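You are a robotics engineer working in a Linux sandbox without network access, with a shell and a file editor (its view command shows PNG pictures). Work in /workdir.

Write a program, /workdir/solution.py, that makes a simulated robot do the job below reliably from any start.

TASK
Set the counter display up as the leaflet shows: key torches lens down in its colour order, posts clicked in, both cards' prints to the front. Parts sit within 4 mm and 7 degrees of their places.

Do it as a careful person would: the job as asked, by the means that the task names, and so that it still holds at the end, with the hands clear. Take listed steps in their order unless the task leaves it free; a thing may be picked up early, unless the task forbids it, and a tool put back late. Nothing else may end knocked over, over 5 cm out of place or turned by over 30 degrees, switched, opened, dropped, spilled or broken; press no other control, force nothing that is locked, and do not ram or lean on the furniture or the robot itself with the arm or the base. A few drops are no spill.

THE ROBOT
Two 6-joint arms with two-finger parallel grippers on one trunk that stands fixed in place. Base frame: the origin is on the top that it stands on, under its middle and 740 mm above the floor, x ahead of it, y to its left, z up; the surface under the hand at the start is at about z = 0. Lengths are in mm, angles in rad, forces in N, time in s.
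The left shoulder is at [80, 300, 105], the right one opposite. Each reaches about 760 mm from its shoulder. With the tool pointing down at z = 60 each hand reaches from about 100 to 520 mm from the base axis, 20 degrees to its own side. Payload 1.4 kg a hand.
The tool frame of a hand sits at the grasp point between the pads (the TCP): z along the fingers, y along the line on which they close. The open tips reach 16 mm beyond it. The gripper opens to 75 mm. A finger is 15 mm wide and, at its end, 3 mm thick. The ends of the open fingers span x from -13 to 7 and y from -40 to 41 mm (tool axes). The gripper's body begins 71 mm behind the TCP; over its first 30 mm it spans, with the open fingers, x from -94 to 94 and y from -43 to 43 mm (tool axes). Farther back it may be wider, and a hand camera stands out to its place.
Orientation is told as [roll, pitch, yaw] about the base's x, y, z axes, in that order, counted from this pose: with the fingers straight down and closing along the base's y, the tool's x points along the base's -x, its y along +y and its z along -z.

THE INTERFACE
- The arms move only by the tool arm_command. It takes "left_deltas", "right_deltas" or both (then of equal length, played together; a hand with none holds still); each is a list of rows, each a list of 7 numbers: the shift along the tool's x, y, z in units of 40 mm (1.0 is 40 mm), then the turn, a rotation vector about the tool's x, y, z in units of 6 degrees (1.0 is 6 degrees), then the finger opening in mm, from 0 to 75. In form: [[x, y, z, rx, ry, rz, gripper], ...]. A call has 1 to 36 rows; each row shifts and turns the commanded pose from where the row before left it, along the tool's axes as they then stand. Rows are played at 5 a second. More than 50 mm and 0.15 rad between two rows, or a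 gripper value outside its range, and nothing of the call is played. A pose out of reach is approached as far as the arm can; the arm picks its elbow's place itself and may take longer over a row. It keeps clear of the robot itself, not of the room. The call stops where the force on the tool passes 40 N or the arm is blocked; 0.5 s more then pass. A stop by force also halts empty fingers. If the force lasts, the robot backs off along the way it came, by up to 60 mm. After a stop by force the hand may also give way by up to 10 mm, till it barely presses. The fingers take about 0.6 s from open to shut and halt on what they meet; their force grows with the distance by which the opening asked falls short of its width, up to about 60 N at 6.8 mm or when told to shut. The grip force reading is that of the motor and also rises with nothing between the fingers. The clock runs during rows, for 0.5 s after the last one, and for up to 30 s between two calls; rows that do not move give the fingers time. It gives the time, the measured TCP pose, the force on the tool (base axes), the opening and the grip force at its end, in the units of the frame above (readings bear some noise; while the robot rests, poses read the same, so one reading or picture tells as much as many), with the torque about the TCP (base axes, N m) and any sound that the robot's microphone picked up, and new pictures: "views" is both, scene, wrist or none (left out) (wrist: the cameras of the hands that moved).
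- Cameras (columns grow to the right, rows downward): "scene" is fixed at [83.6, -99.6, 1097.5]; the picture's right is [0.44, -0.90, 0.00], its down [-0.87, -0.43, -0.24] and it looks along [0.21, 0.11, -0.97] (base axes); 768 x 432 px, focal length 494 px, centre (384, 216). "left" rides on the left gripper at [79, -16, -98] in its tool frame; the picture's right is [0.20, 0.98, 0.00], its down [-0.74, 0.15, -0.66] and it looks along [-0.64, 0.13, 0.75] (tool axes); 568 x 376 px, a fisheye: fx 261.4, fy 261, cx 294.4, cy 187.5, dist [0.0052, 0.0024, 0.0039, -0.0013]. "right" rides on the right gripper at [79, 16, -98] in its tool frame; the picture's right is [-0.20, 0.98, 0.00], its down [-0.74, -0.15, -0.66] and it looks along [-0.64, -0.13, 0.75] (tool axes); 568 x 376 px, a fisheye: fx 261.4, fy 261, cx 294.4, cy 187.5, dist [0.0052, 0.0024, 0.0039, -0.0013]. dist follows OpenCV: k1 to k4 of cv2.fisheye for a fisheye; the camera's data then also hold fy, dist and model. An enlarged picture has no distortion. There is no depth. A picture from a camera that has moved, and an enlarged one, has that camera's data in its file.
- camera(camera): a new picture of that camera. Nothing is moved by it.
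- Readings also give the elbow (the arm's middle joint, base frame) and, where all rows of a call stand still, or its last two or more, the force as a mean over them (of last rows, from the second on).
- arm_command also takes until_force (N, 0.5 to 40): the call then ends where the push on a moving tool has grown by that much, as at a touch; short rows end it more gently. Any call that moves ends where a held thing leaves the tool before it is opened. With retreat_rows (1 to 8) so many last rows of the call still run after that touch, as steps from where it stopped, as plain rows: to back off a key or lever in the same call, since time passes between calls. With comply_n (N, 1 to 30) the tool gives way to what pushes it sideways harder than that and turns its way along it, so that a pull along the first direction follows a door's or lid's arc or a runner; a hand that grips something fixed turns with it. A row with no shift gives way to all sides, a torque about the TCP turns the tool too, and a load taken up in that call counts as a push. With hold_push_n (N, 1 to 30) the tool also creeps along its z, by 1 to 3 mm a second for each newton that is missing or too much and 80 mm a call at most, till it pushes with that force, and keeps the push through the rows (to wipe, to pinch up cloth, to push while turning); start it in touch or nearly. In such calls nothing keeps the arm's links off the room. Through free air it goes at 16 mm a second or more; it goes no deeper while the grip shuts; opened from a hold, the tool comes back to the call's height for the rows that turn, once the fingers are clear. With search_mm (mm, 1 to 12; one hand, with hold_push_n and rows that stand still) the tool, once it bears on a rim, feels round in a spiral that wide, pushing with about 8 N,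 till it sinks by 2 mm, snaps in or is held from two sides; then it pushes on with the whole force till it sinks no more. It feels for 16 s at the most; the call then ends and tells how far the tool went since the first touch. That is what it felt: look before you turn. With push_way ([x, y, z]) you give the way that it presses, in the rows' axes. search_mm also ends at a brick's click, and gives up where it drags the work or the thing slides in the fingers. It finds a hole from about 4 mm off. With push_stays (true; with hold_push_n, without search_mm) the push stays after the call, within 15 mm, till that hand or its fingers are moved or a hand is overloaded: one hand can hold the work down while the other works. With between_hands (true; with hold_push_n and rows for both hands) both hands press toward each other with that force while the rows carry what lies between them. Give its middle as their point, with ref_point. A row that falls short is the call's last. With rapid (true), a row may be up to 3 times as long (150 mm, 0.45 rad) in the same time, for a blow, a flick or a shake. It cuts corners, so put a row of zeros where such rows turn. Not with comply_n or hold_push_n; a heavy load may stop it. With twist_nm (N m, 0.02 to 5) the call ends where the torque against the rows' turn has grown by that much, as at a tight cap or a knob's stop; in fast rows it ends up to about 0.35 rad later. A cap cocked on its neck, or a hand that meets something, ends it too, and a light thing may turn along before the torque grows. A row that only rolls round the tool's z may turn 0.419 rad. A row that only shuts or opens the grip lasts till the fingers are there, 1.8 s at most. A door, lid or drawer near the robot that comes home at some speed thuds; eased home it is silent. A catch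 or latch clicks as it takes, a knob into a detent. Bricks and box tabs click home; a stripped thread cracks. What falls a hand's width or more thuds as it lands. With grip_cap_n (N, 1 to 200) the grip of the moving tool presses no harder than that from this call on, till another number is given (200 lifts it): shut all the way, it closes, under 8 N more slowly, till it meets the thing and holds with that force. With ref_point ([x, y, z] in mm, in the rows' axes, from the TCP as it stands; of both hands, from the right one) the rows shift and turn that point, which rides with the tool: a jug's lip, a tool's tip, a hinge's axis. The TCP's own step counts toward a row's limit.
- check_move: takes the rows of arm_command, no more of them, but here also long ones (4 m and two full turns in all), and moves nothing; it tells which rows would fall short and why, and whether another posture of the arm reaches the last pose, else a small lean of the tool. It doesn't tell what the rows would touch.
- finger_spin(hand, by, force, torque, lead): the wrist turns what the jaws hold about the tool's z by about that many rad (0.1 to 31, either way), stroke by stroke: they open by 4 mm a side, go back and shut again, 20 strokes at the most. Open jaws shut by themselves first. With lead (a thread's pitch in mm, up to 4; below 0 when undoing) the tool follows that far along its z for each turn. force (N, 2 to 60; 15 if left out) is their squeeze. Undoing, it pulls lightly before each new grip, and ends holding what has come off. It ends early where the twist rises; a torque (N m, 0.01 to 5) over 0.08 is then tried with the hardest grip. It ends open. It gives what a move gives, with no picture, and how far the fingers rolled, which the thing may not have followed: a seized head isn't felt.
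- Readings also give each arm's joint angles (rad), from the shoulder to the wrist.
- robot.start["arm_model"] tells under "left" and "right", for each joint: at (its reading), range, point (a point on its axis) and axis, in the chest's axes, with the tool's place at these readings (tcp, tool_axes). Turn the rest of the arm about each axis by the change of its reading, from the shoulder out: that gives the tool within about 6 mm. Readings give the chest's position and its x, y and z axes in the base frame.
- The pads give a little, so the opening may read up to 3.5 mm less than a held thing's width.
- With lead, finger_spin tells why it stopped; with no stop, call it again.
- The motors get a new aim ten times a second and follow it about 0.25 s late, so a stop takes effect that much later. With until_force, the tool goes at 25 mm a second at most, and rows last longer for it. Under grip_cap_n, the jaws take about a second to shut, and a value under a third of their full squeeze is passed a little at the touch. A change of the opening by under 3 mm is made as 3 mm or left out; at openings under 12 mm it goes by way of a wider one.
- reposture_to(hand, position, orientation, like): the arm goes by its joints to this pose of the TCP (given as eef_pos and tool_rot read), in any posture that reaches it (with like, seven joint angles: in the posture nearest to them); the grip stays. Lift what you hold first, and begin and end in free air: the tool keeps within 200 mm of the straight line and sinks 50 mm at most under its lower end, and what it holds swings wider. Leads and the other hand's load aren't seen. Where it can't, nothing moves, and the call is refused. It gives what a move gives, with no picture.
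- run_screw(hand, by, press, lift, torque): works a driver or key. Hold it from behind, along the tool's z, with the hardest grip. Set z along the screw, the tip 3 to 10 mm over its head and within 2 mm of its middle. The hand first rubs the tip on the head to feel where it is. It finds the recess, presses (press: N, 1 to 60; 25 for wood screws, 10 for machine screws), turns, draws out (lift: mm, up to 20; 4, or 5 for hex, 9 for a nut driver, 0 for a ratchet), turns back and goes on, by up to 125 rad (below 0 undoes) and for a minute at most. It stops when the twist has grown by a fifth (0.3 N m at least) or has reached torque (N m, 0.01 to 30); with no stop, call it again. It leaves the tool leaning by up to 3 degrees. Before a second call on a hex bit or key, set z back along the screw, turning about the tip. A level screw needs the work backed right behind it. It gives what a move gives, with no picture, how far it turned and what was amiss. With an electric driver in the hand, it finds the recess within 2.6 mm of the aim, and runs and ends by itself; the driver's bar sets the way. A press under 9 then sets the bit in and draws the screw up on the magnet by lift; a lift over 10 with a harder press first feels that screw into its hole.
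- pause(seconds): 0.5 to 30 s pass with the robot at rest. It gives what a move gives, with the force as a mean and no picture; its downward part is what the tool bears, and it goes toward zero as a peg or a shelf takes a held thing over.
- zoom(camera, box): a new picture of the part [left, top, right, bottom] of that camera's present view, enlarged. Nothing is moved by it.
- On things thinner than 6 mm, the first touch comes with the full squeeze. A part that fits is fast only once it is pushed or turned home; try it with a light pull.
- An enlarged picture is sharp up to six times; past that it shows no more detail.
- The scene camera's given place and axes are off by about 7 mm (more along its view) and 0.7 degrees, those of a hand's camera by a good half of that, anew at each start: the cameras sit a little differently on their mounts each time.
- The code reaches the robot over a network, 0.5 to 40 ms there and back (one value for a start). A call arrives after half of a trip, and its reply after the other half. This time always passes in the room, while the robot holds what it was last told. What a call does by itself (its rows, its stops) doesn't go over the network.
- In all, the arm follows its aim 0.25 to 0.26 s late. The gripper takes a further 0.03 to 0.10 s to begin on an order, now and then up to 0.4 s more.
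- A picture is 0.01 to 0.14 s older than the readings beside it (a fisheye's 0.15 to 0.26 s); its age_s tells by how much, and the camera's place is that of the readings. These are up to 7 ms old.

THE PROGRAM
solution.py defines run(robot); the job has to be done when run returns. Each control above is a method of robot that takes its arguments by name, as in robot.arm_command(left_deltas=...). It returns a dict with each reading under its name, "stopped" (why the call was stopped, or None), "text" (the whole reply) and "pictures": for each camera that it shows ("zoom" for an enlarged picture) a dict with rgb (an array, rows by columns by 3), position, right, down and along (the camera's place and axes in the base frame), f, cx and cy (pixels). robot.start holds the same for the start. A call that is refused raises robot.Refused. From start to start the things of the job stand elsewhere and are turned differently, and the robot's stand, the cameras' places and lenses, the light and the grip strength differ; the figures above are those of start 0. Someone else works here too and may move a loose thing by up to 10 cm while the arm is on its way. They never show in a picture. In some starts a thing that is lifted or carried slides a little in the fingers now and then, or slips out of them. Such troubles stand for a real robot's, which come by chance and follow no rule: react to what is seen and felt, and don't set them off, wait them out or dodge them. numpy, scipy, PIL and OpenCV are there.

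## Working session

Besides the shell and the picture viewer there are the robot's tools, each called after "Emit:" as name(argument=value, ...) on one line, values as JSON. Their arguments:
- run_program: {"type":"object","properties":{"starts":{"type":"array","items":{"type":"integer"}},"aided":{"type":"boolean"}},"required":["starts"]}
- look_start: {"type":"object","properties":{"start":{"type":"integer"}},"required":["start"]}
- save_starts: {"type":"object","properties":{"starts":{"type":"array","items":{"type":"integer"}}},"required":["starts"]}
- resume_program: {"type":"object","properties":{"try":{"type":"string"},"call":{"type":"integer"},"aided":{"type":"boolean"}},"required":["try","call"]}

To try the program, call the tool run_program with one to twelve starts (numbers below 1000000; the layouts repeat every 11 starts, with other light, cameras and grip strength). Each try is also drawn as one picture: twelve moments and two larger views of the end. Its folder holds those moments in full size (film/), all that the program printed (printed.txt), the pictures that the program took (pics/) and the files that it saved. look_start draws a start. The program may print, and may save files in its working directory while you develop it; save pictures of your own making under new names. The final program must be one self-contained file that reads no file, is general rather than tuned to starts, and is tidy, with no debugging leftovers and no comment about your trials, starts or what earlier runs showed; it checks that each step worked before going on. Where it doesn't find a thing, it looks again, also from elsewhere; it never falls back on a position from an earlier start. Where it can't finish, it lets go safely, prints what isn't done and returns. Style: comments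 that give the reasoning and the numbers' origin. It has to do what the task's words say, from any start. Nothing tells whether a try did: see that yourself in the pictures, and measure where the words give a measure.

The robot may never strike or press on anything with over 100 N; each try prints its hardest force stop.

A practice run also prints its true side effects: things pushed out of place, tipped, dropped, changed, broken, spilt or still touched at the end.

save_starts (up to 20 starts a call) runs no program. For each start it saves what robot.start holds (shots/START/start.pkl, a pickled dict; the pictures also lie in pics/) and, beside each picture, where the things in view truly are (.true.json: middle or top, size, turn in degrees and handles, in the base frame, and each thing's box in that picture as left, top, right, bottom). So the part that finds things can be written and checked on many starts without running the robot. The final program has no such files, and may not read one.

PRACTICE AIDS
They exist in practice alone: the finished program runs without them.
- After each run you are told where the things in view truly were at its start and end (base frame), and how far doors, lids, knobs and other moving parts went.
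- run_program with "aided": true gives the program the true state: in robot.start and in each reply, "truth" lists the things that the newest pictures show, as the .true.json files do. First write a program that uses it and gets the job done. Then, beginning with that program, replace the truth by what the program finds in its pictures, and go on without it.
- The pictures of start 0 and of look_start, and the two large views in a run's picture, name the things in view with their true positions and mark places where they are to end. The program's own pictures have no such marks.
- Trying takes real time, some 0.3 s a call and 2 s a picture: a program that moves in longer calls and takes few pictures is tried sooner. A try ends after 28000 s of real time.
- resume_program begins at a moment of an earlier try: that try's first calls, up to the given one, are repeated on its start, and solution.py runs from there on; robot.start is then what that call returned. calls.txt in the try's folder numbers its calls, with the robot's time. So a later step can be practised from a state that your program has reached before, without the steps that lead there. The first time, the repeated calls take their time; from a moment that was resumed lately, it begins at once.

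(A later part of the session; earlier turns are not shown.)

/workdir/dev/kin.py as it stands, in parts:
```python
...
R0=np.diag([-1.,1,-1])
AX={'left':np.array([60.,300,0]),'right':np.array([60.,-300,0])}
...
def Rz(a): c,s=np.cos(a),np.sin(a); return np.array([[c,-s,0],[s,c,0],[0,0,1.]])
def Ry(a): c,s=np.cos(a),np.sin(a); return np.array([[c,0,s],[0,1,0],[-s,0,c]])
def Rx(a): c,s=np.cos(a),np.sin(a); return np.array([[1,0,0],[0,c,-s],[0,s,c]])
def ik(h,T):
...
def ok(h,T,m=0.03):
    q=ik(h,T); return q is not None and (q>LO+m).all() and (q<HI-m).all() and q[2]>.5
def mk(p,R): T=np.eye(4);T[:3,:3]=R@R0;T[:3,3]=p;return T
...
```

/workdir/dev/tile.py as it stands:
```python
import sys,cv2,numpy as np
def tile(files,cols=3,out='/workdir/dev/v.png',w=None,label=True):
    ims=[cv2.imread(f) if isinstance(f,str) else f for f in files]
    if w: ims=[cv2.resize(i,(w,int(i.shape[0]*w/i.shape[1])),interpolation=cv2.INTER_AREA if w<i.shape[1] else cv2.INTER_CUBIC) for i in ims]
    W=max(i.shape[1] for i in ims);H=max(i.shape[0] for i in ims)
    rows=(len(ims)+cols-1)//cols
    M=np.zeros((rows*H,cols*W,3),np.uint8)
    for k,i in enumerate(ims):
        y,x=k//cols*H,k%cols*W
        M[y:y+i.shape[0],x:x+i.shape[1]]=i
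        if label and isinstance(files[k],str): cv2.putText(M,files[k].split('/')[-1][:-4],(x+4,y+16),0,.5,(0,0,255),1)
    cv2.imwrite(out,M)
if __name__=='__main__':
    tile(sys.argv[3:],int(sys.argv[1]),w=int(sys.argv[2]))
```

```bash
cd /workdir
cat > dev/ex.py <<'E'
"""experiment helpers"""
import sys,time,pickle,cv2,numpy as np
sys.path.insert(0,'/workdir/dev')
from kin import *
np.set_printoptions(precision=2,suppress=True,linewidth=200)
def fk(h,q):
    ph=q[1]+q[2]+q[3]-np.pi; e=q[1]+q[2]-np.arctan2(60,245)
    r=20+264*np.sin(q[1])+np.hypot(245,60)*np.sin(e)-74*np.sin(ph); z=105+264*np.cos(q[1])+np.hypot(245,60)*np.cos(e)-74*np.cos(ph)
    R=Rz(q[0])@Ry(ph)@Rx(q[4])@Rz(q[5])@R0
    T=np.eye(4);T[:3,:3]=R;T[:3,3]=AX[h]+Rz(q[0])@[r,0,z]+166.3*R[:,2]+44*R[:,0];return T
def pose(r,h):
    T=np.eye(4); T[:3,:3]=Rot.from_euler('xyz',r[h+'_tool_rot']).as_matrix()@R0; T[:3,3]=r[h+'_eef_pos']; return T
def P(h,p,pitch=0,roll=0,side=0):
    """pose at p, pitched in the arm's plane; roll about tool z"""
    az=np.arctan2(p[1]-AX[h][1],p[0]-AX[h][0])
    return mk(p,Rz(az)@Ry(np.radians(pitch))@Rx(np.radians(side))@Rz(np.radians(roll)))
def W(p,yaw=0,pitch=0,roll=0): return mk(p,Rz(np.radians(yaw))@Ry(np.radians(pitch))@Rx(np.radians(roll)))
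def row(A,B,g):
    D=np.linalg.inv(A)@B
    return [float(v) for v in [*(D[:3,3]/40),*(Rot.from_matrix(D[:3,:3]).as_rotvec(degrees=True)/6),g]]
def line(A,B,step=35,ang=.11):
    rv=Rot.from_matrix(A[:3,:3].T@B[:3,:3]).as_rotvec(); d=B[:3,3]-A[:3,3]
    n=int(max(1,np.ceil(np.linalg.norm(d)/step),np.ceil(np.linalg.norm(rv)/ang)));out=[]
    for i in range(1,n+1):
        T=np.eye(4);T[:3,3]=A[:3,3]+d*i/n;T[:3,:3]=A[:3,:3]@Rot.from_rotvec(rv*i/n).as_matrix();out.append(T)
    return out
def jline(h,A,B):
    qa,qb=ik(h,A),ik(h,B)
    for n in range(1,200):
        Ts=[A]+[fk(h,qa+(qb-qa)*i/n) for i in range(1,n+1)]
        if all(np.linalg.norm(row(a,b,0)[:3])<.9 and np.linalg.norm(row(a,b,0)[3:6])<1.1 for a,b in zip(Ts,Ts[1:])): return Ts[1:]
class X:
    def __init__(s,robot):
        s.robot=robot;s.r=robot.start;s.C={h:pose(s.r,h) for h in AX};s.g={h:s.r[h+'_gripper_width'] if s.r[h+'_gripper_width']<74 else 75 for h in AX};s.log=[];s.truth=s.r.get('truth')
    def show(s,h,tag=''):
        r=s.r;T=pose(r,h);C=s.C[h]
        print(tag,r['time'],r['stopped'],'pos',r[h+'_eef_pos'],'err',T[:3,3]-C[:3,3],Rot.from_matrix(T[:3,:3]@C[:3,:3].T).as_rotvec(degrees=True),'F',r[h+'_contact_force'],'w',r[h+'_gripper_width'],r[h+'_finger_force'])
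        for l in r['text'].split('\n'):
            if not l.startswith(('time','left_','right_','chest','left joints','right joints')): print('    >>',l)
    def play(s,h,Ts,g=None,quiet=False,**k):
        if g is not None: s.g[h]=g
        for T in Ts:
            if not ok(h,T,0): print('  !! unreachable',T[:3,3],ik(h,T))
        for i in range(0,len(Ts),36):
            c=Ts[i:i+36]
            s.r=s.robot.arm_command(**{h+'_deltas':[row(a,b,s.g[h]) for a,b in zip([s.C[h]]+c,c)]},**k);s.C[h]=c[-1]
        if not quiet or s.r['stopped']: s.show(h)
        return s.r
    def go(s,h,B,hold=0,step=35,**k): return s.play(h,line(s.C[h],B,step)+[B]*hold,**k)
    def jgo(s,h,B,hold=0,**k):
        assert ok(h,B,0),(B,ik(h,B))
        return s.play(h,jline(h,s.C[h],B)+[B]*hold,**k)
    def grip(s,h,g,**k): return s.play(h,[s.C[h]]*2,g=g,**k)
    def keep(s,r,cam,name):
        p=dict(r['pictures'].get('zoom') or r['pictures'][cam]);p['cam']=cam;p['name']=name
        p['read']={k:v for k,v in s.r.items() if k not in('pictures','text','truth','arm_model')};p['truth']=r.get('truth')
        cv2.imwrite(name+'.png',p['rgb'][:,:,::-1]);pickle.dump(p,open(name+'.pkl','wb'));return p
    def pic(s,cam,name): return s.keep(s.robot.camera(camera=cam),cam,name)
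    def campose(s,cam):
        p=s.robot.start['pictures'][cam];M=np.eye(4);M[:3,:3]=np.array([p['right'],p['down'],p['along']]).T;M[:3,3]=p['position']
        return (M if cam=='scene' else pose(s.r,cam)@np.linalg.inv(pose(s.robot.start,cam))@M),p
    def zoom(s,cam,pt,rad,name):
        M,p=s.campose(cam);c=M[:3,:3].T@(np.array(pt,float)-M[:3,3])
        if cam=='scene': uv=c[:2]/c[2]*p['f'];w=rad/c[2]*p['f']
        else: n=np.hypot(*c[:2]);uv=c[:2]/n*np.arctan2(n,c[2])*p['f'];w=rad/np.linalg.norm(c)*p['f']
        uv=uv+[p['cx'],p['cy']];H,Wd=p['rgb'].shape[:2]
        box=[int(np.clip(uv[0]-w,0,Wd-20)),int(np.clip(uv[1]-w,0,H-20)),int(np.clip(uv[0]+w,20,Wd)),int(np.clip(uv[1]+w,20,H))]
        q=s.keep(s.robot.zoom(camera=cam,box=box),cam,name);print('zoom',name,box,q['f'],q['cx'],q['cy']);return q
E
cat > solution.py <<'E'
import sys; sys.path.insert(0,'/workdir/dev')
from ex import *
def run(robot):
    x=X(robot);L,R='left','right'
    # base from the scene camera
    for i,(dx,dy) in enumerate([(-45,-90),(-45,90),(45,-90),(45,90),(55,0)]):
        x.zoom('scene',[355+dx,-84+dy,10],60,f'sb{i}')
    x.zoom('scene',[355,-84,10],110,'sb')
    x.zoom('scene',[602,-240,10],80,'slow')
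    x.zoom('scene',[262,103,10],50,'storch')
    x.zoom('scene',[181,134,10],50,'scap')
    x.go(R,P(R,[290,-297,170],-3))
    x.jgo(R,P(R,[290,-330,200],-15),hold=3)
    x.pic(R,'r1'); x.zoom(R,[420,-360,60],170,'rack1'); x.zoom(R,[401,-264,140],40,'ptop1');x.zoom(R,[401,-264,20],40,'pbot1')
    x.jgo(R,P(R,[370,-330,215],-17),hold=3)
    x.pic(R,'r2'); x.zoom(R,[420,-360,30],170,'rack2'); x.zoom(R,[401,-264,150],30,'ptop2')
    x.jgo(R,P(R,[240,-330,150],2),hold=3)
    x.pic(R,'r3'); x.zoom(R,[206,-347,40],110,'tall1')
    x.jgo(R,P(R,[190,-380,110],0),hold=3)
    x.pic(R,'r4'); x.zoom(R,[206,-347,40],110,'tall2');x.zoom(R,[210,-371,40],30,'tall3')
    x.jgo(R,P(R,[240,-250,150],0))
    x.jgo(R,P(R,[300,-130,150],0),hold=3)
    x.pic(R,'r5'); x.zoom(R,[355,-84,10],150,'base1')
    x.jgo(R,W([310,-184,70],0),hold=3)
    x.pic(R,'r6'); x.zoom(R,[310,-185,20],30,'sock1')
    x.jgo(R,W([400,-84,60],0),hold=3)
    x.pic(R,'r7'); x.zoom(R,[415,-80,10],60,'slot1'); x.zoom(R,[479,-34,8],25,'cap1')
    x.jgo(R,W([330,-100,150],0))
    # left: torches
    x.jgo(L,W([265,103,100],0))
    x.jgo(L,W([265,103,55],0),hold=3)
    x.pic(L,'l1'); x.zoom(L,[262,103,11],50,'torch1')
    x.jgo(L,W([262,103,55],-90),hold=3)
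    x.pic(L,'l2'); x.zoom(L,[262,103,11],50,'torch2')
    x.jgo(L,W([262,103,55],-150),hold=3)
    x.pic(L,'l3'); x.zoom(L,[262,103,11],50,'torch3')
    x.jgo(L,W([262,103,55],60),hold=3)
    x.pic(L,'l4'); x.zoom(L,[262,103,11],50,'torch4')
    x.jgo(L,W([262,180,150],0))
    # hands look at each other
    x.jgo(L,W([280,200,170],-90,-20),hold=3)
    x.jgo(R,W([280,-100,150],0,0),hold=3)
    x.zoom(L,[280,-100,250],170,'g1'); x.zoom('scene',[280,-100,250],130,'g1s')
    x.jgo(R,W([280,-100,150],90,0),hold=3)
    x.zoom(L,[280,-100,250],170,'g2'); x.zoom('scene',[280,-100,250],130,'g2s')
    x.grip(R,0)
    x.zoom(L,[280,-100,200],100,'g3')
    x.jgo(R,W([280,-100,150],0,0),hold=3)
    x.zoom(L,[280,-100,190],80,'g4')
E
```

```text
(no output)
```

Emit:
run_program(starts=[0])

```text
start 0: the program ran to its end; ended at 57 s after 63 calls; force stops 0; side effects: none; picture: runs/005_start0/film.png
truly, at the start (base frame, mm): display base middle [355.0, -84.0, 15.0], turned 93.0 degrees; low step middle [602.0, -240.0, 12.0], turned 94.0 degrees; key torch middle [373.0, 182.0, 11.0], turned 66.0 degrees; key torch middle [186.0, 28.0, 11.0], turned 61.0 degrees; key torch middle [480.0, 201.0, 11.0], turned 98.0 degrees; key torch middle [259.0, 244.0, 11.0], turned 87.0 degrees; tall step middle [206.0, -347.0, 24.0], turned -81.0 degrees; key torch middle [262.0, 103.0, 11.0], turned 89.0 degrees; key torch middle [394.0, 289.0, 11.0], turned 69.0 degrees; key torch middle [233.0, 332.0, 11.0], turned 88.0 degrees; key torch middle [408.0, 95.0, 11.0], turned 95.0 degrees; post cap middle [479.0, -34.0, 8.0], turned -23.0 degrees; post cap middle [181.0, 134.0, 8.0], turned -72.0 degrees; header card middle [466.0, -356.0, 36.0], turned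 -82.0 degrees; price card middle [415.0, -363.0, 23.0], turned -82.0 degrees; display post middle [401.0, -264.0, 84.0], turned -82.0 degrees
truly, at the end (base frame, mm): display base middle [355.0, -84.0, 15.0], turned 93.0 degrees; low step middle [602.0, -240.0, 12.0], turned 94.0 degrees; key torch middle [373.0, 182.0, 11.0], turned 66.0 degrees; key torch middle [186.0, 28.0, 11.0], turned 61.0 degrees; key torch middle [480.0, 201.0, 11.0], turned 98.0 degrees; key torch middle [259.0, 244.0, 11.0], turned 87.0 degrees; tall step middle [206.0, -347.0, 24.0], turned -81.0 degrees; key torch middle [262.0, 103.0, 11.0], turned 89.0 degrees; key torch middle [394.0, 289.0, 11.0], turned 69.0 degrees; key torch middle [233.0, 332.0, 11.0], turned 88.0 degrees; key torch middle [408.0, 95.0, 11.0], turned 95.0 degrees; post cap middle [479.0, -34.0, 8.0], turned -23.0 degrees; post cap middle [181.0, 134.0, 8.0], turned -72.0 degrees; header card middle [466.0, -356.0, 36.0], turned -82.0 degrees; price card middle [415.0, -363.0, 23.0], turned -82.0 degrees; display post middle [401.0, -264.0, 84.0], turned -82.0 degrees
l2 [187, 0, 500, 259] 310.4 165.9 411.7
zoom tall3 [279, 85, 362, 168] 1626.5 107.4 689.4
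 11.8 None pos [239.9, -250.0, 149.1] err [-0.1  0.  -0.9] [ 0.17  0.05 -0.51] F [-1.9, -1.7, -2.2] w 75.0 0.1
 14.0 None pos [300.3, -131.0, 149.3] err [ 0.3 -1.  -0.7] [ 0.28 -0.29 -0.19] F [-1.0, -1.0, -0.2] w 75.0 0.1
zoom base1 [173, 5, 453, 285] 386.7 235.9 388.0
 16.4 None pos [308.3, -182.9, 69.0] err [-1.7  1.1 -1. ] [-0.17  0.11  0.4 ] F [1.4, 0.8, -0.3] w 75.0 0.1
zoom sock1 [244, 86, 338, 179] 1484.3 305.0 615.6
 18.6 None pos [401.2, -82.9, 62.3] err [1.2 1.1 2.3] [ 0.4  -0.69  0.23] F [-2.1, 0.0, -0.5] w 75.0 0.1
zoom slot1 [212, 54, 390, 232] 728.1 260.9 433.0
zoom cap1 [339, 168, 399, 228] 2118.9 -349.8 192.6
 20.1 None pos [332.5, -97.6, 149.4] err [ 2.5  2.4 -0.6] [ 0.17 -0.17  0.17] F [2.2, 0.0, 0.3] w 75.0 0.0
 22.3 None pos [264.5, 102.0, 97.5] err [-0.5 -1.  -2.5] [ 0.06  0.4  -0.23] F [3.4, -1.4, 1.0] w 75.0 0.1
 23.8 None pos [265.0, 101.5, 57.4] err [ 0.  -1.5  2.4] [-0.29 -0.11 -0.11] F [-0.1, 0.1, 0.2] w 75.0 0.1
zoom torch1 [218, 49, 377, 208] 817.3 272.0 499.3
 27.9 None pos [262.8, 103.2, 53.6] err [ 0.8  0.2 -1.4] [ 0.   -0.11  0.22] F [0.7, -0.7, 0.4] w 75.0 0.1
zoom torch2 [212, 54, 373, 216] 812.1 291.0 474.2
 31.1 None pos [262.1, 103.9, 54.1] err [ 0.1  0.9 -0.9] [ 0.21 -0.01  0.11] F [-0.3, 1.1, 0.6] w 75.0 0.0
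zoom torch3 [215, 55, 375, 216] 819.0 281.4 473.2
 38.8 None pos [261.3, 102.5, 54.6] err [-0.7 -0.5 -0.4] [ 0.2  -0.12 -0.64] F [-0.3, -0.5, 0.2] w 75.0 0.1
zoom torch4 [213, 55, 373, 215] 819.0 289.0 474.9
 41.4 None pos [262.9, 179.1, 148.6] err [ 0.9 -0.9 -1.4] [0.17 0.11 0.11] F [-1.8, 0.1, -1.1] w 75.0 0.0
 45.6 None pos [279.8, 200.0, 169.2] err [-0.2  0.  -0.8] [ 0.12 -0.   -0.01] F [0.3, 0.3, 0.9] w 75.0 0.0
 47.1 None pos [278.8, -99.0, 148.8] err [-1.2  1.  -1.2] [-0.23  0.29  0.23] F [1.5, -0.6, 0.4] w 75.0 0.0
zoom g1 [142, 218, 360, 376] 498.6 411.8 -1.0
zoom g1s [359, 159, 508, 308] 1432.3 240.5 165.3
 51.1 None pos [280.7, -100.1, 149.0] err [ 0.7 -0.1 -1. ] [ 0.11  0.11 -0.1 ] F [0.7, -0.2, -0.3] w 75.0 0.1
zoom g2 [142, 218, 360, 376] 498.6 411.8 -1.0
zoom g2s [359, 159, 508, 308] 1432.3 240.5 165.3
 52.6 None pos [280.7, -100.0, 149.1] err [ 0.7  0.  -0.9] [ 0.11  0.11 -0.1 ] F [0.4, 0.1, -0.3] w 0.0 45.8
zoom g3 [190, 231, 318, 359] 870.9 455.1 -147.1
 56.6 None pos [279.6, -100.4, 149.5] err [-0.4 -0.4 -0.5] [0.11 0.   0.46] F [-0.7, 0.3, -0.3] w 0.0 46.3
zoom g4 [204, 238, 306, 340] 1146.7 489.7 -225.2
```

```bash
cd /workdir/runs/005_start0; python3 /workdir/dev/tile.py 3 0 rack1.png ptop1.png pbot1.png ptop2.png tall2.png tall3.png base1.png sock1.png slot1.png; cp /workdir/dev/v.png /workdir/dev/v1.png;  python3 /workdir/dev/tile.py 3 0 torch1.png torch2.png torch3.png torch4.png cap1.png g1.png g2.png g3.png g4.png
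```

```text
(no output)
```

View /workdir/dev/v1.png

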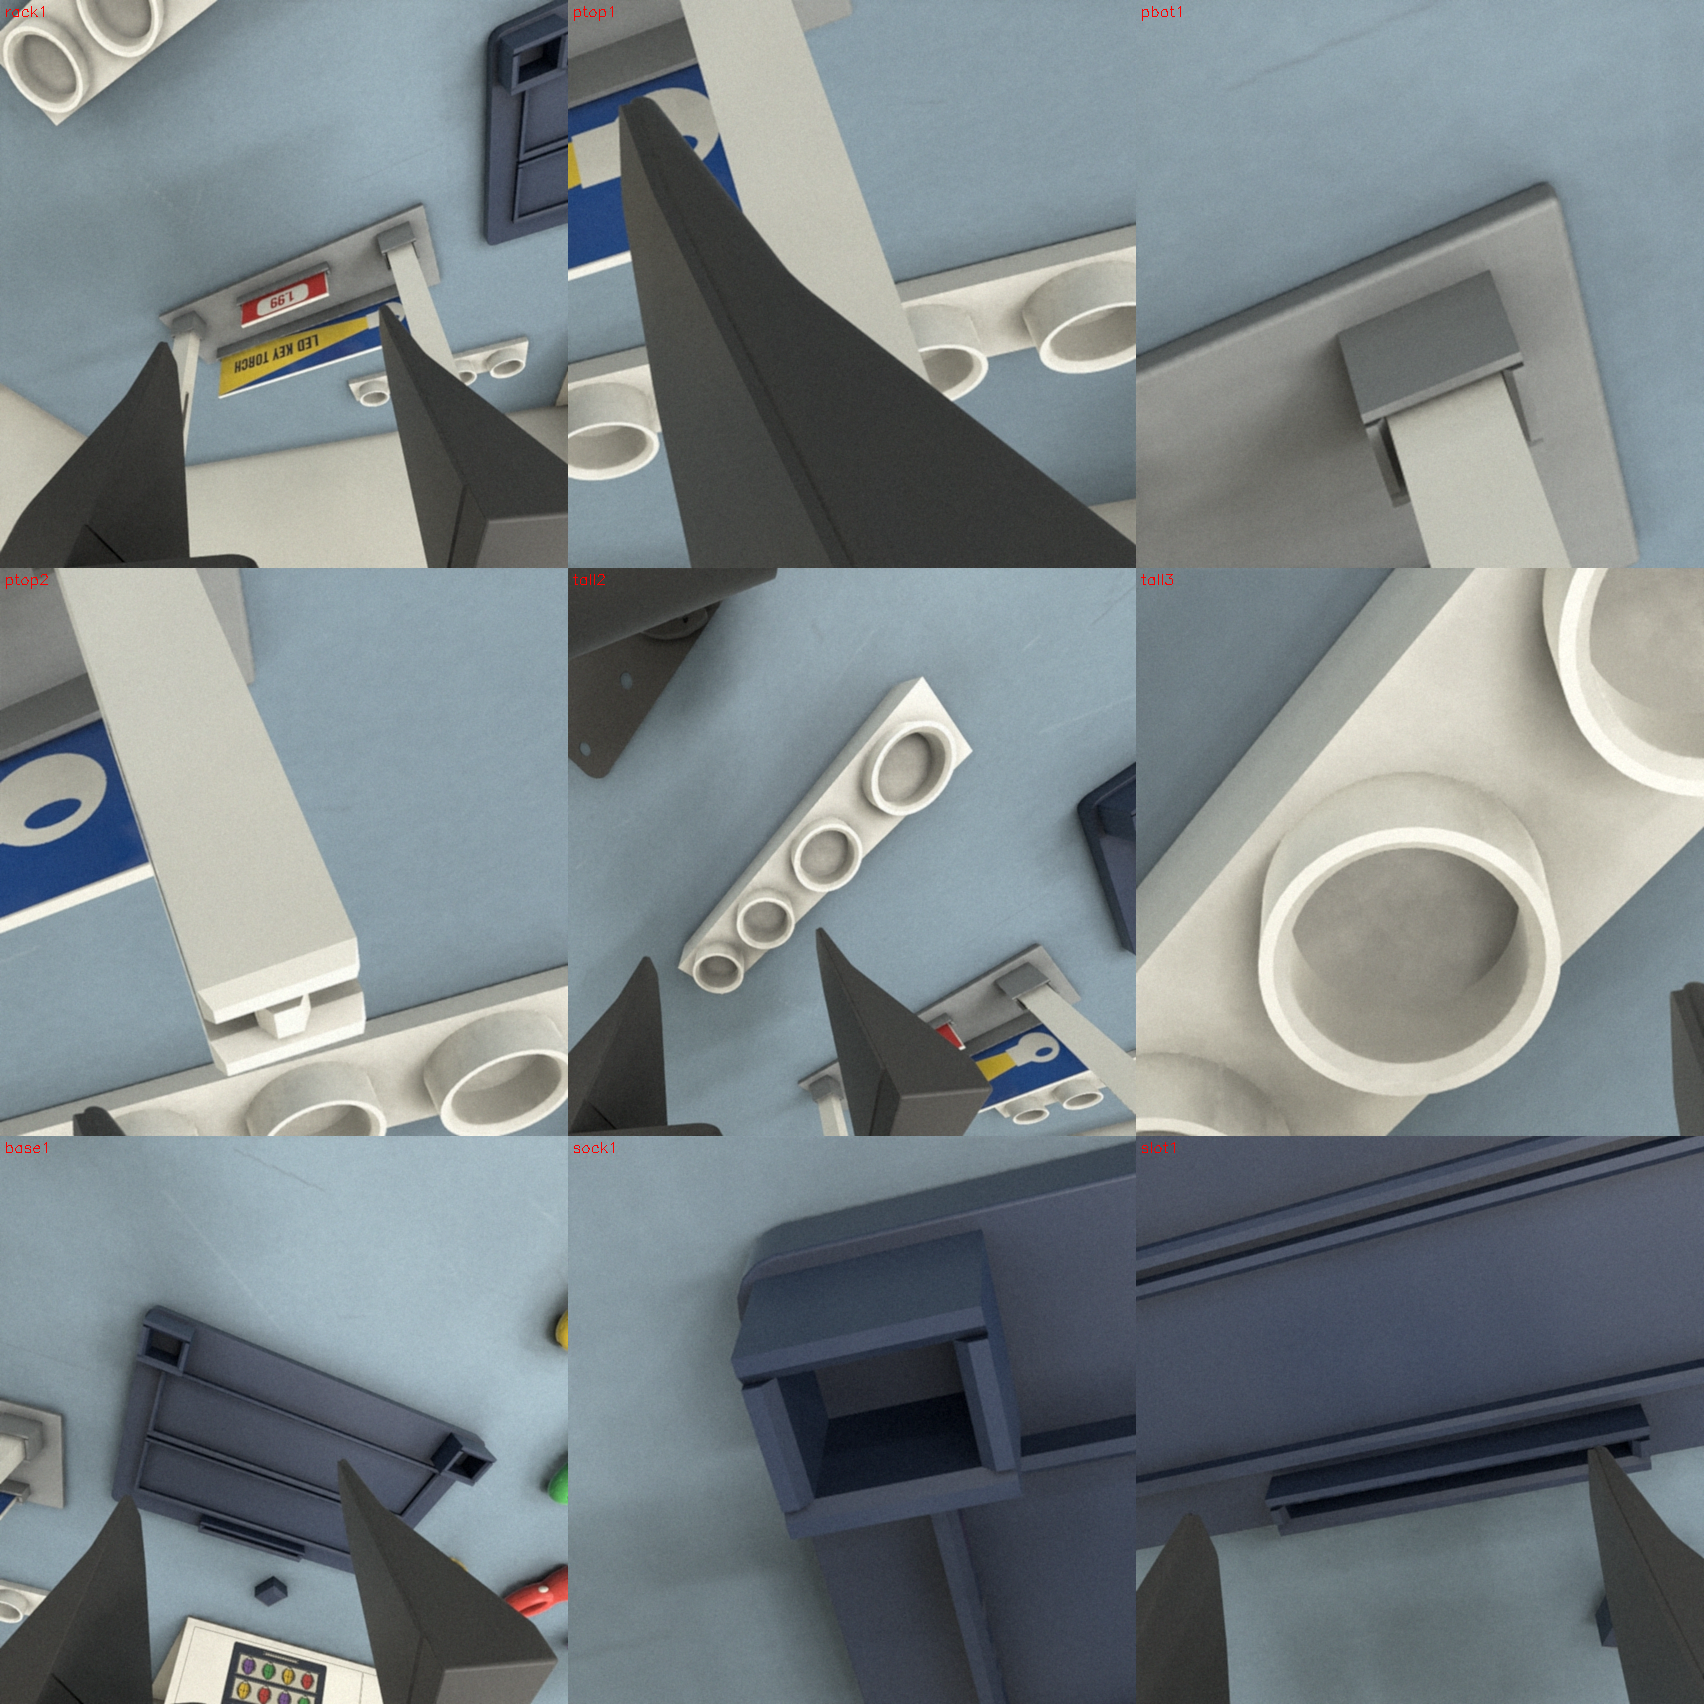

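View /workdir/dev/v.png

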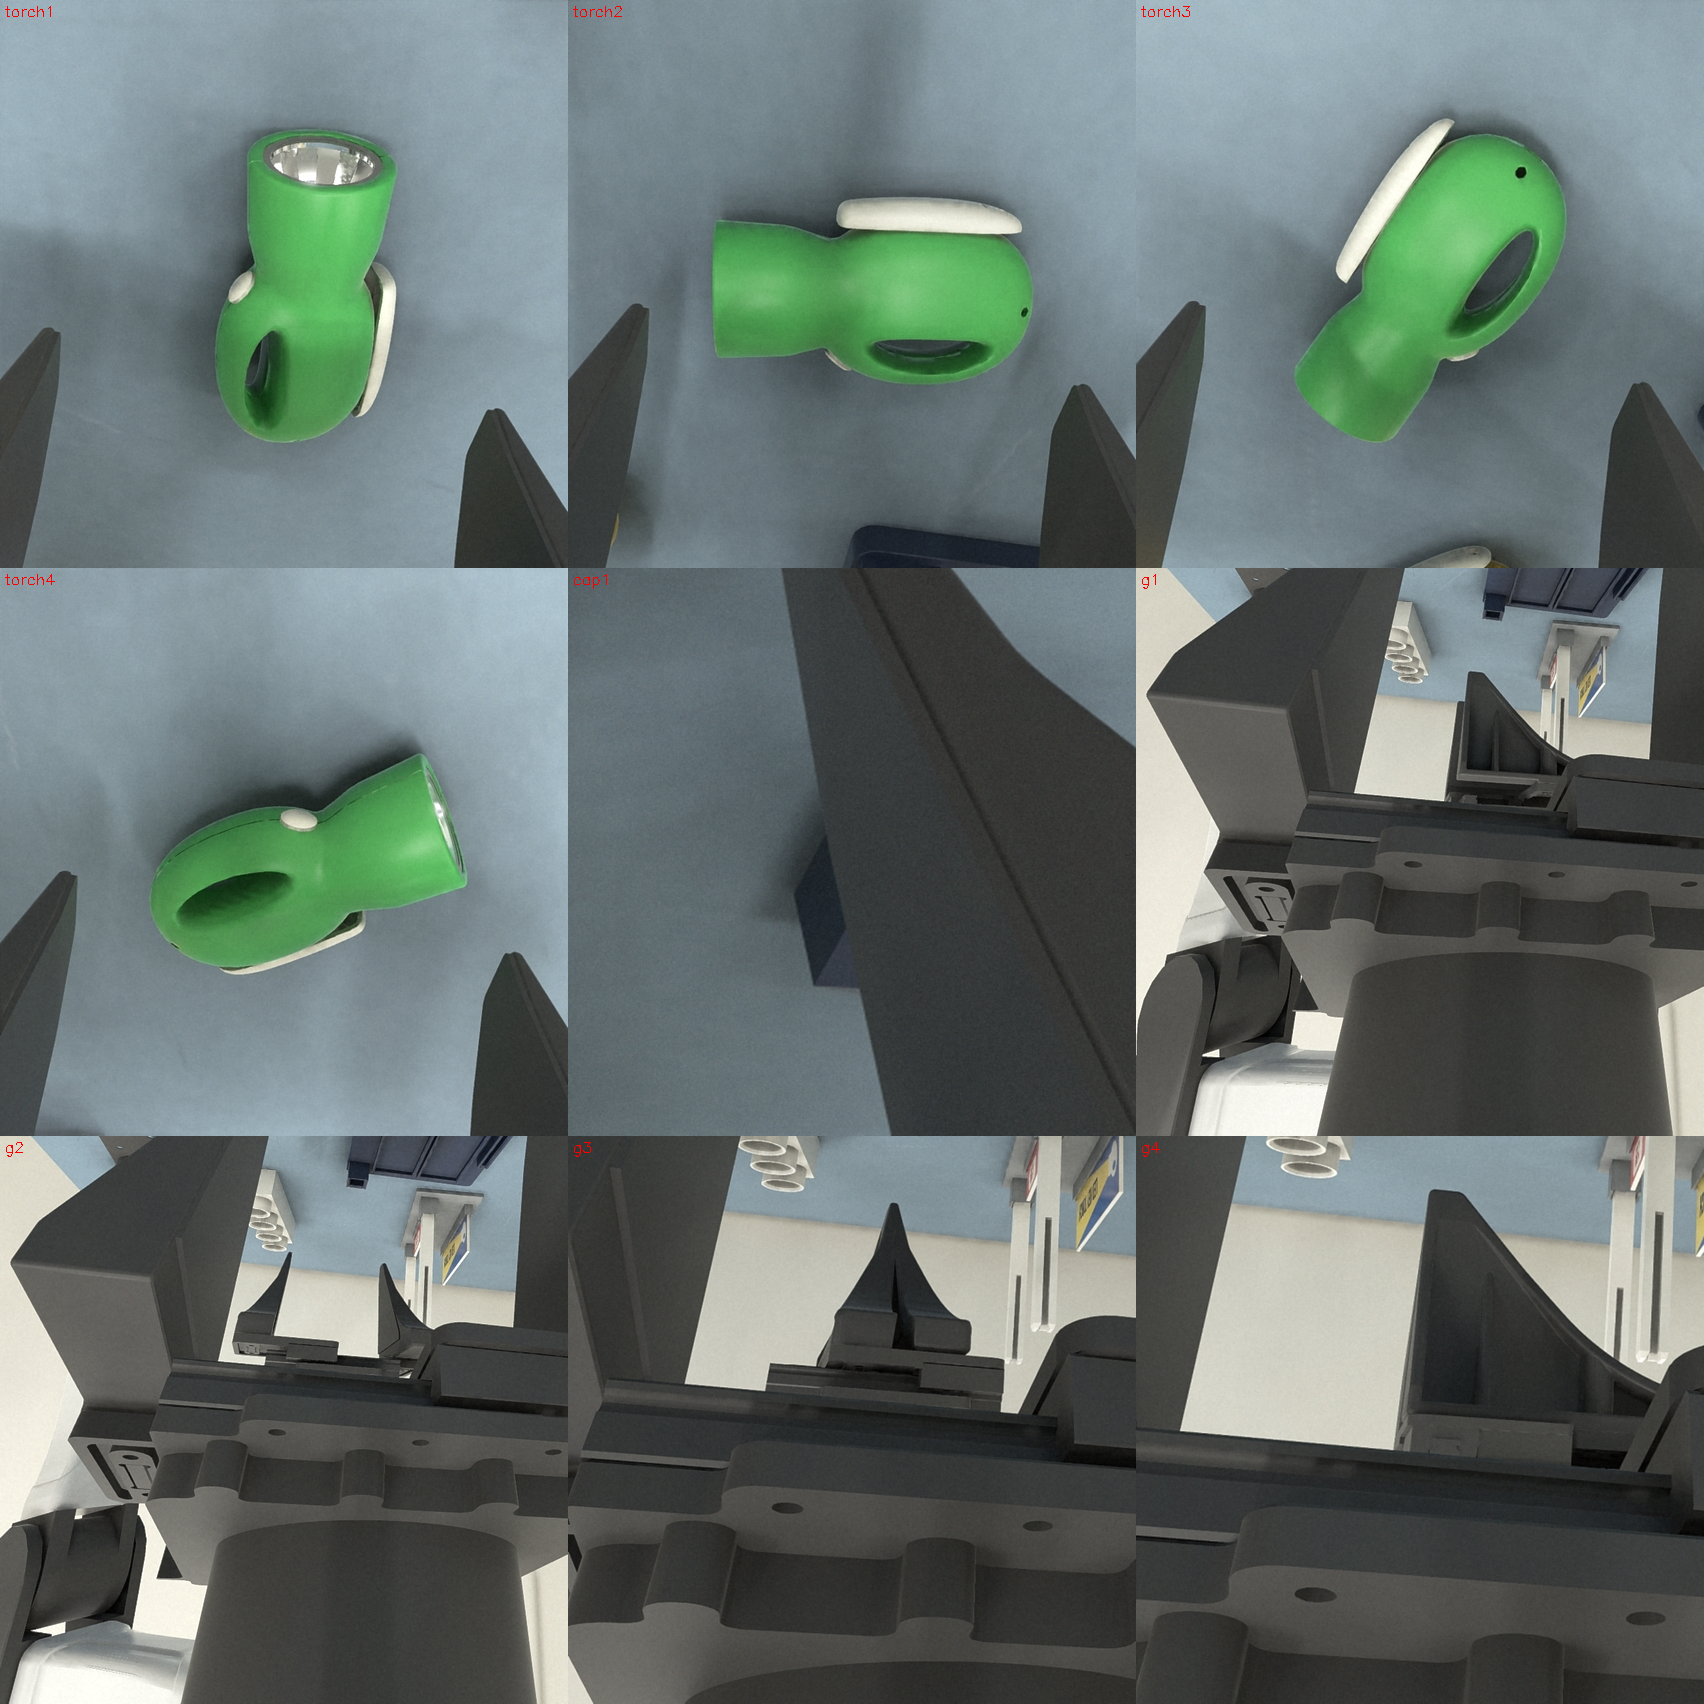

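```bash
cd /workdir/runs/005_start0; python3 /workdir/dev/tile.py 2 0 sb.png sb4.png g1s.png g2s.png storch.png scap.png; cat /workdir/runs/005_start0/printed.txt | grep "zoom s"
```

```text
zoom sb0 [432, 231, 486, 285] 3952.0 -216.0 -120.0
zoom sb1 [360, 197, 413, 250] 4026.6 363.6 154.9
zoom sb2 [449, 196, 502, 249] 4026.6 -361.8 163.0
zoom sb3 [377, 163, 430, 215] 4104.0 222.0 440.3
zoom sb4 [415, 176, 467, 228] 4104.0 -89.5 332.3
zoom sb [382, 174, 479, 272] 2177.6 179.0 185.1
zoom slow [502, 125, 571, 194] 3092.9 -570.8 569.7
zoom storch [316, 201, 360, 245] 4850.2 835.6 147.3
zoom scap [287, 226, 332, 271] 4742.4 1099.2 -96.0
zoom sock1 [244, 86, 338, 179] 1484.3 305.0 615.6
zoom slot1 [212, 54, 390, 232] 728.1 260.9 433.0
```

View /workdir/dev/v.png

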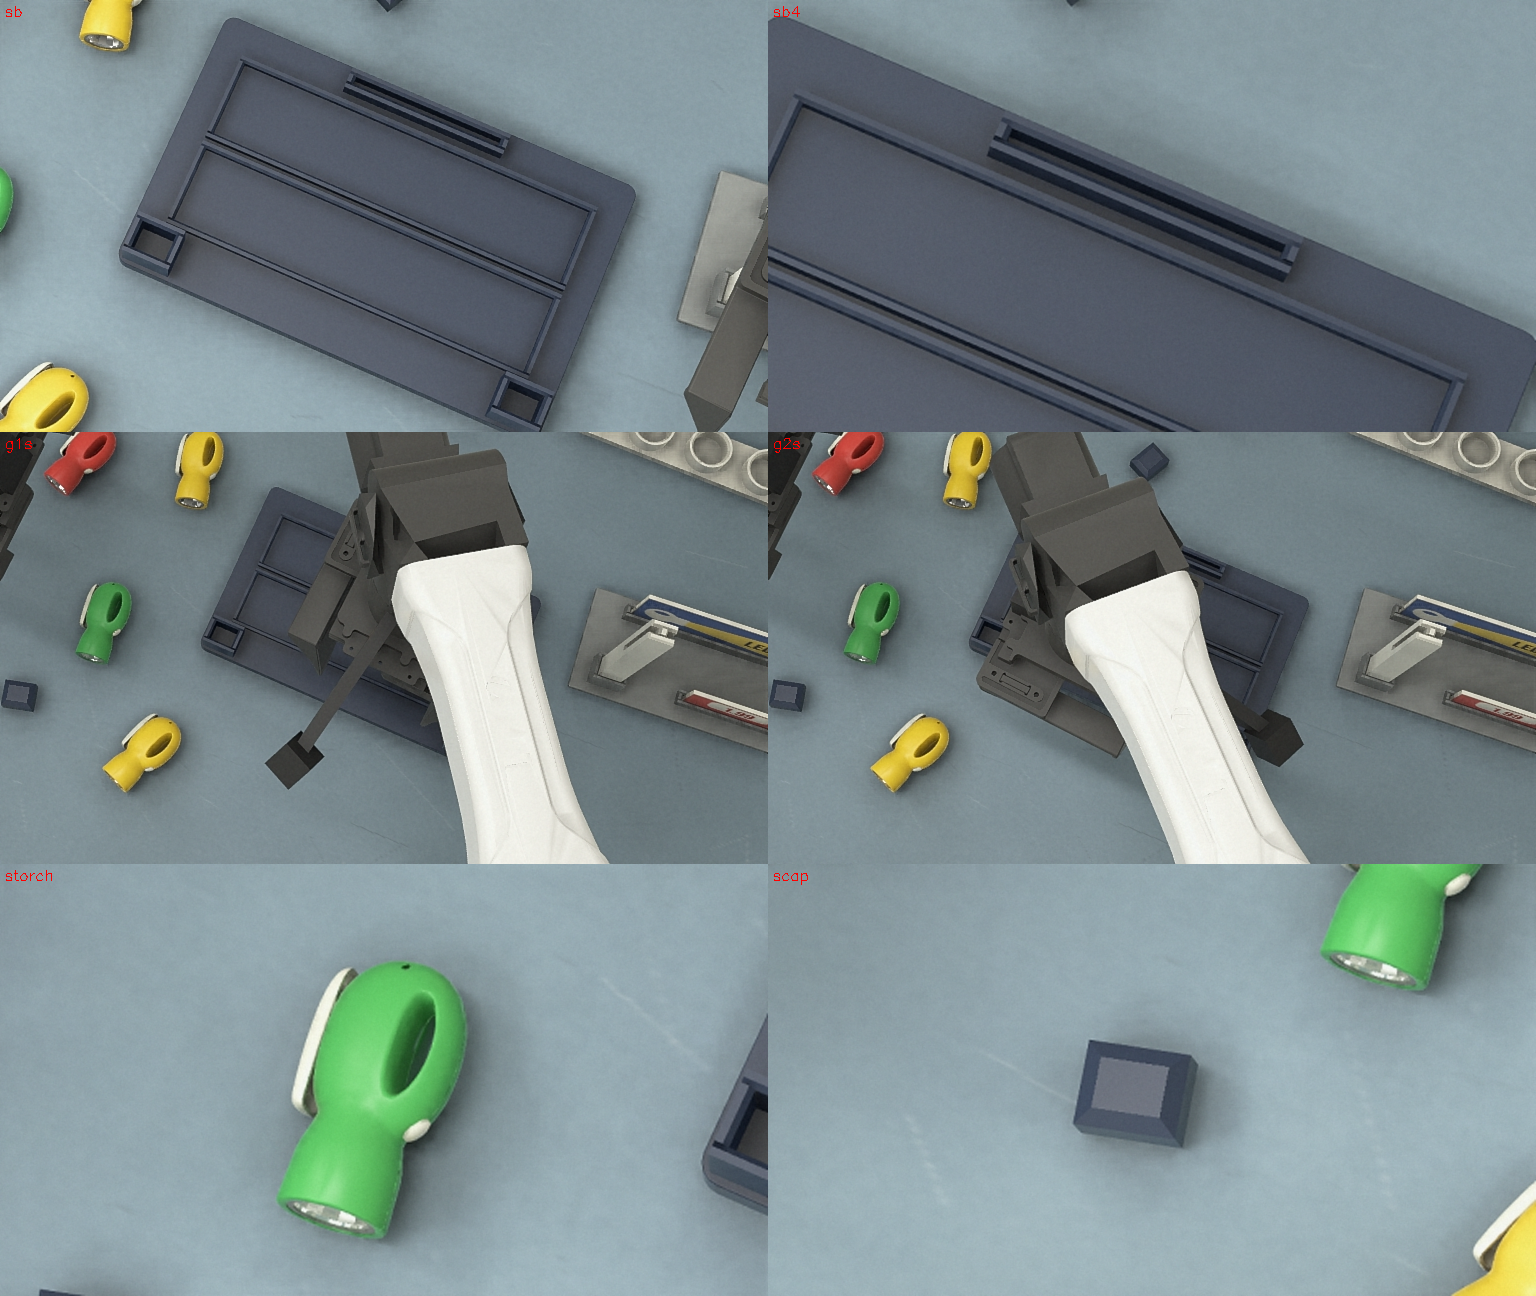

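```bash
cd /workdir; cat > dev/rect.py <<'E'
import pickle,numpy as np,cv2,sys
sys.path.insert(0,'/workdir/dev')
from kin import *
def proj(p,X):
    c=(X-p['position'])@np.array([p['right'],p['down'],p['along']]).T
    return np.stack([c[...,0]/c[...,2]*p['f']+p['cx'],c[...,1]/c[...,2]*p['f']+p['cy']],-1)
def rect(p,c,yaw,z,w,h,s,gain=1,grid=10):
    xs,ys=np.meshgrid(np.arange(-w*s,w*s)/s,np.arange(h*s,-h*s,-1)/s)
    X=np.stack([xs,ys,xs*0],-1)@Rz(np.radians(yaw)).T+[c[0],c[1],z]
    uv=(proj(p,X)-.5).astype(np.float32)
    im=cv2.remap(p['rgb'][:,:,::-1],uv[...,0],uv[...,1],cv2.INTER_CUBIC)
    im=np.clip(im*float(gain),0,255).astype(np.uint8)
    for x in range(-w//grid*grid,w,grid):
        for y in range(-h//grid*grid,h,grid):
            cv2.circle(im,(int((x+w)*s),int((h-y)*s)),2 if x%50==0 and y%50==0 else 1,(0,0,255),-1)
    return im
if __name__=='__main__':
    p=pickle.load(open('/workdir/runs/005_start0/sb.pkl','rb'))
    cv2.imwrite('/workdir/dev/v.png',rect(p,[355,-84],93,8,135,95,5,1.8))
E
python3 dev/rect.py
```

```text
(no output)
```

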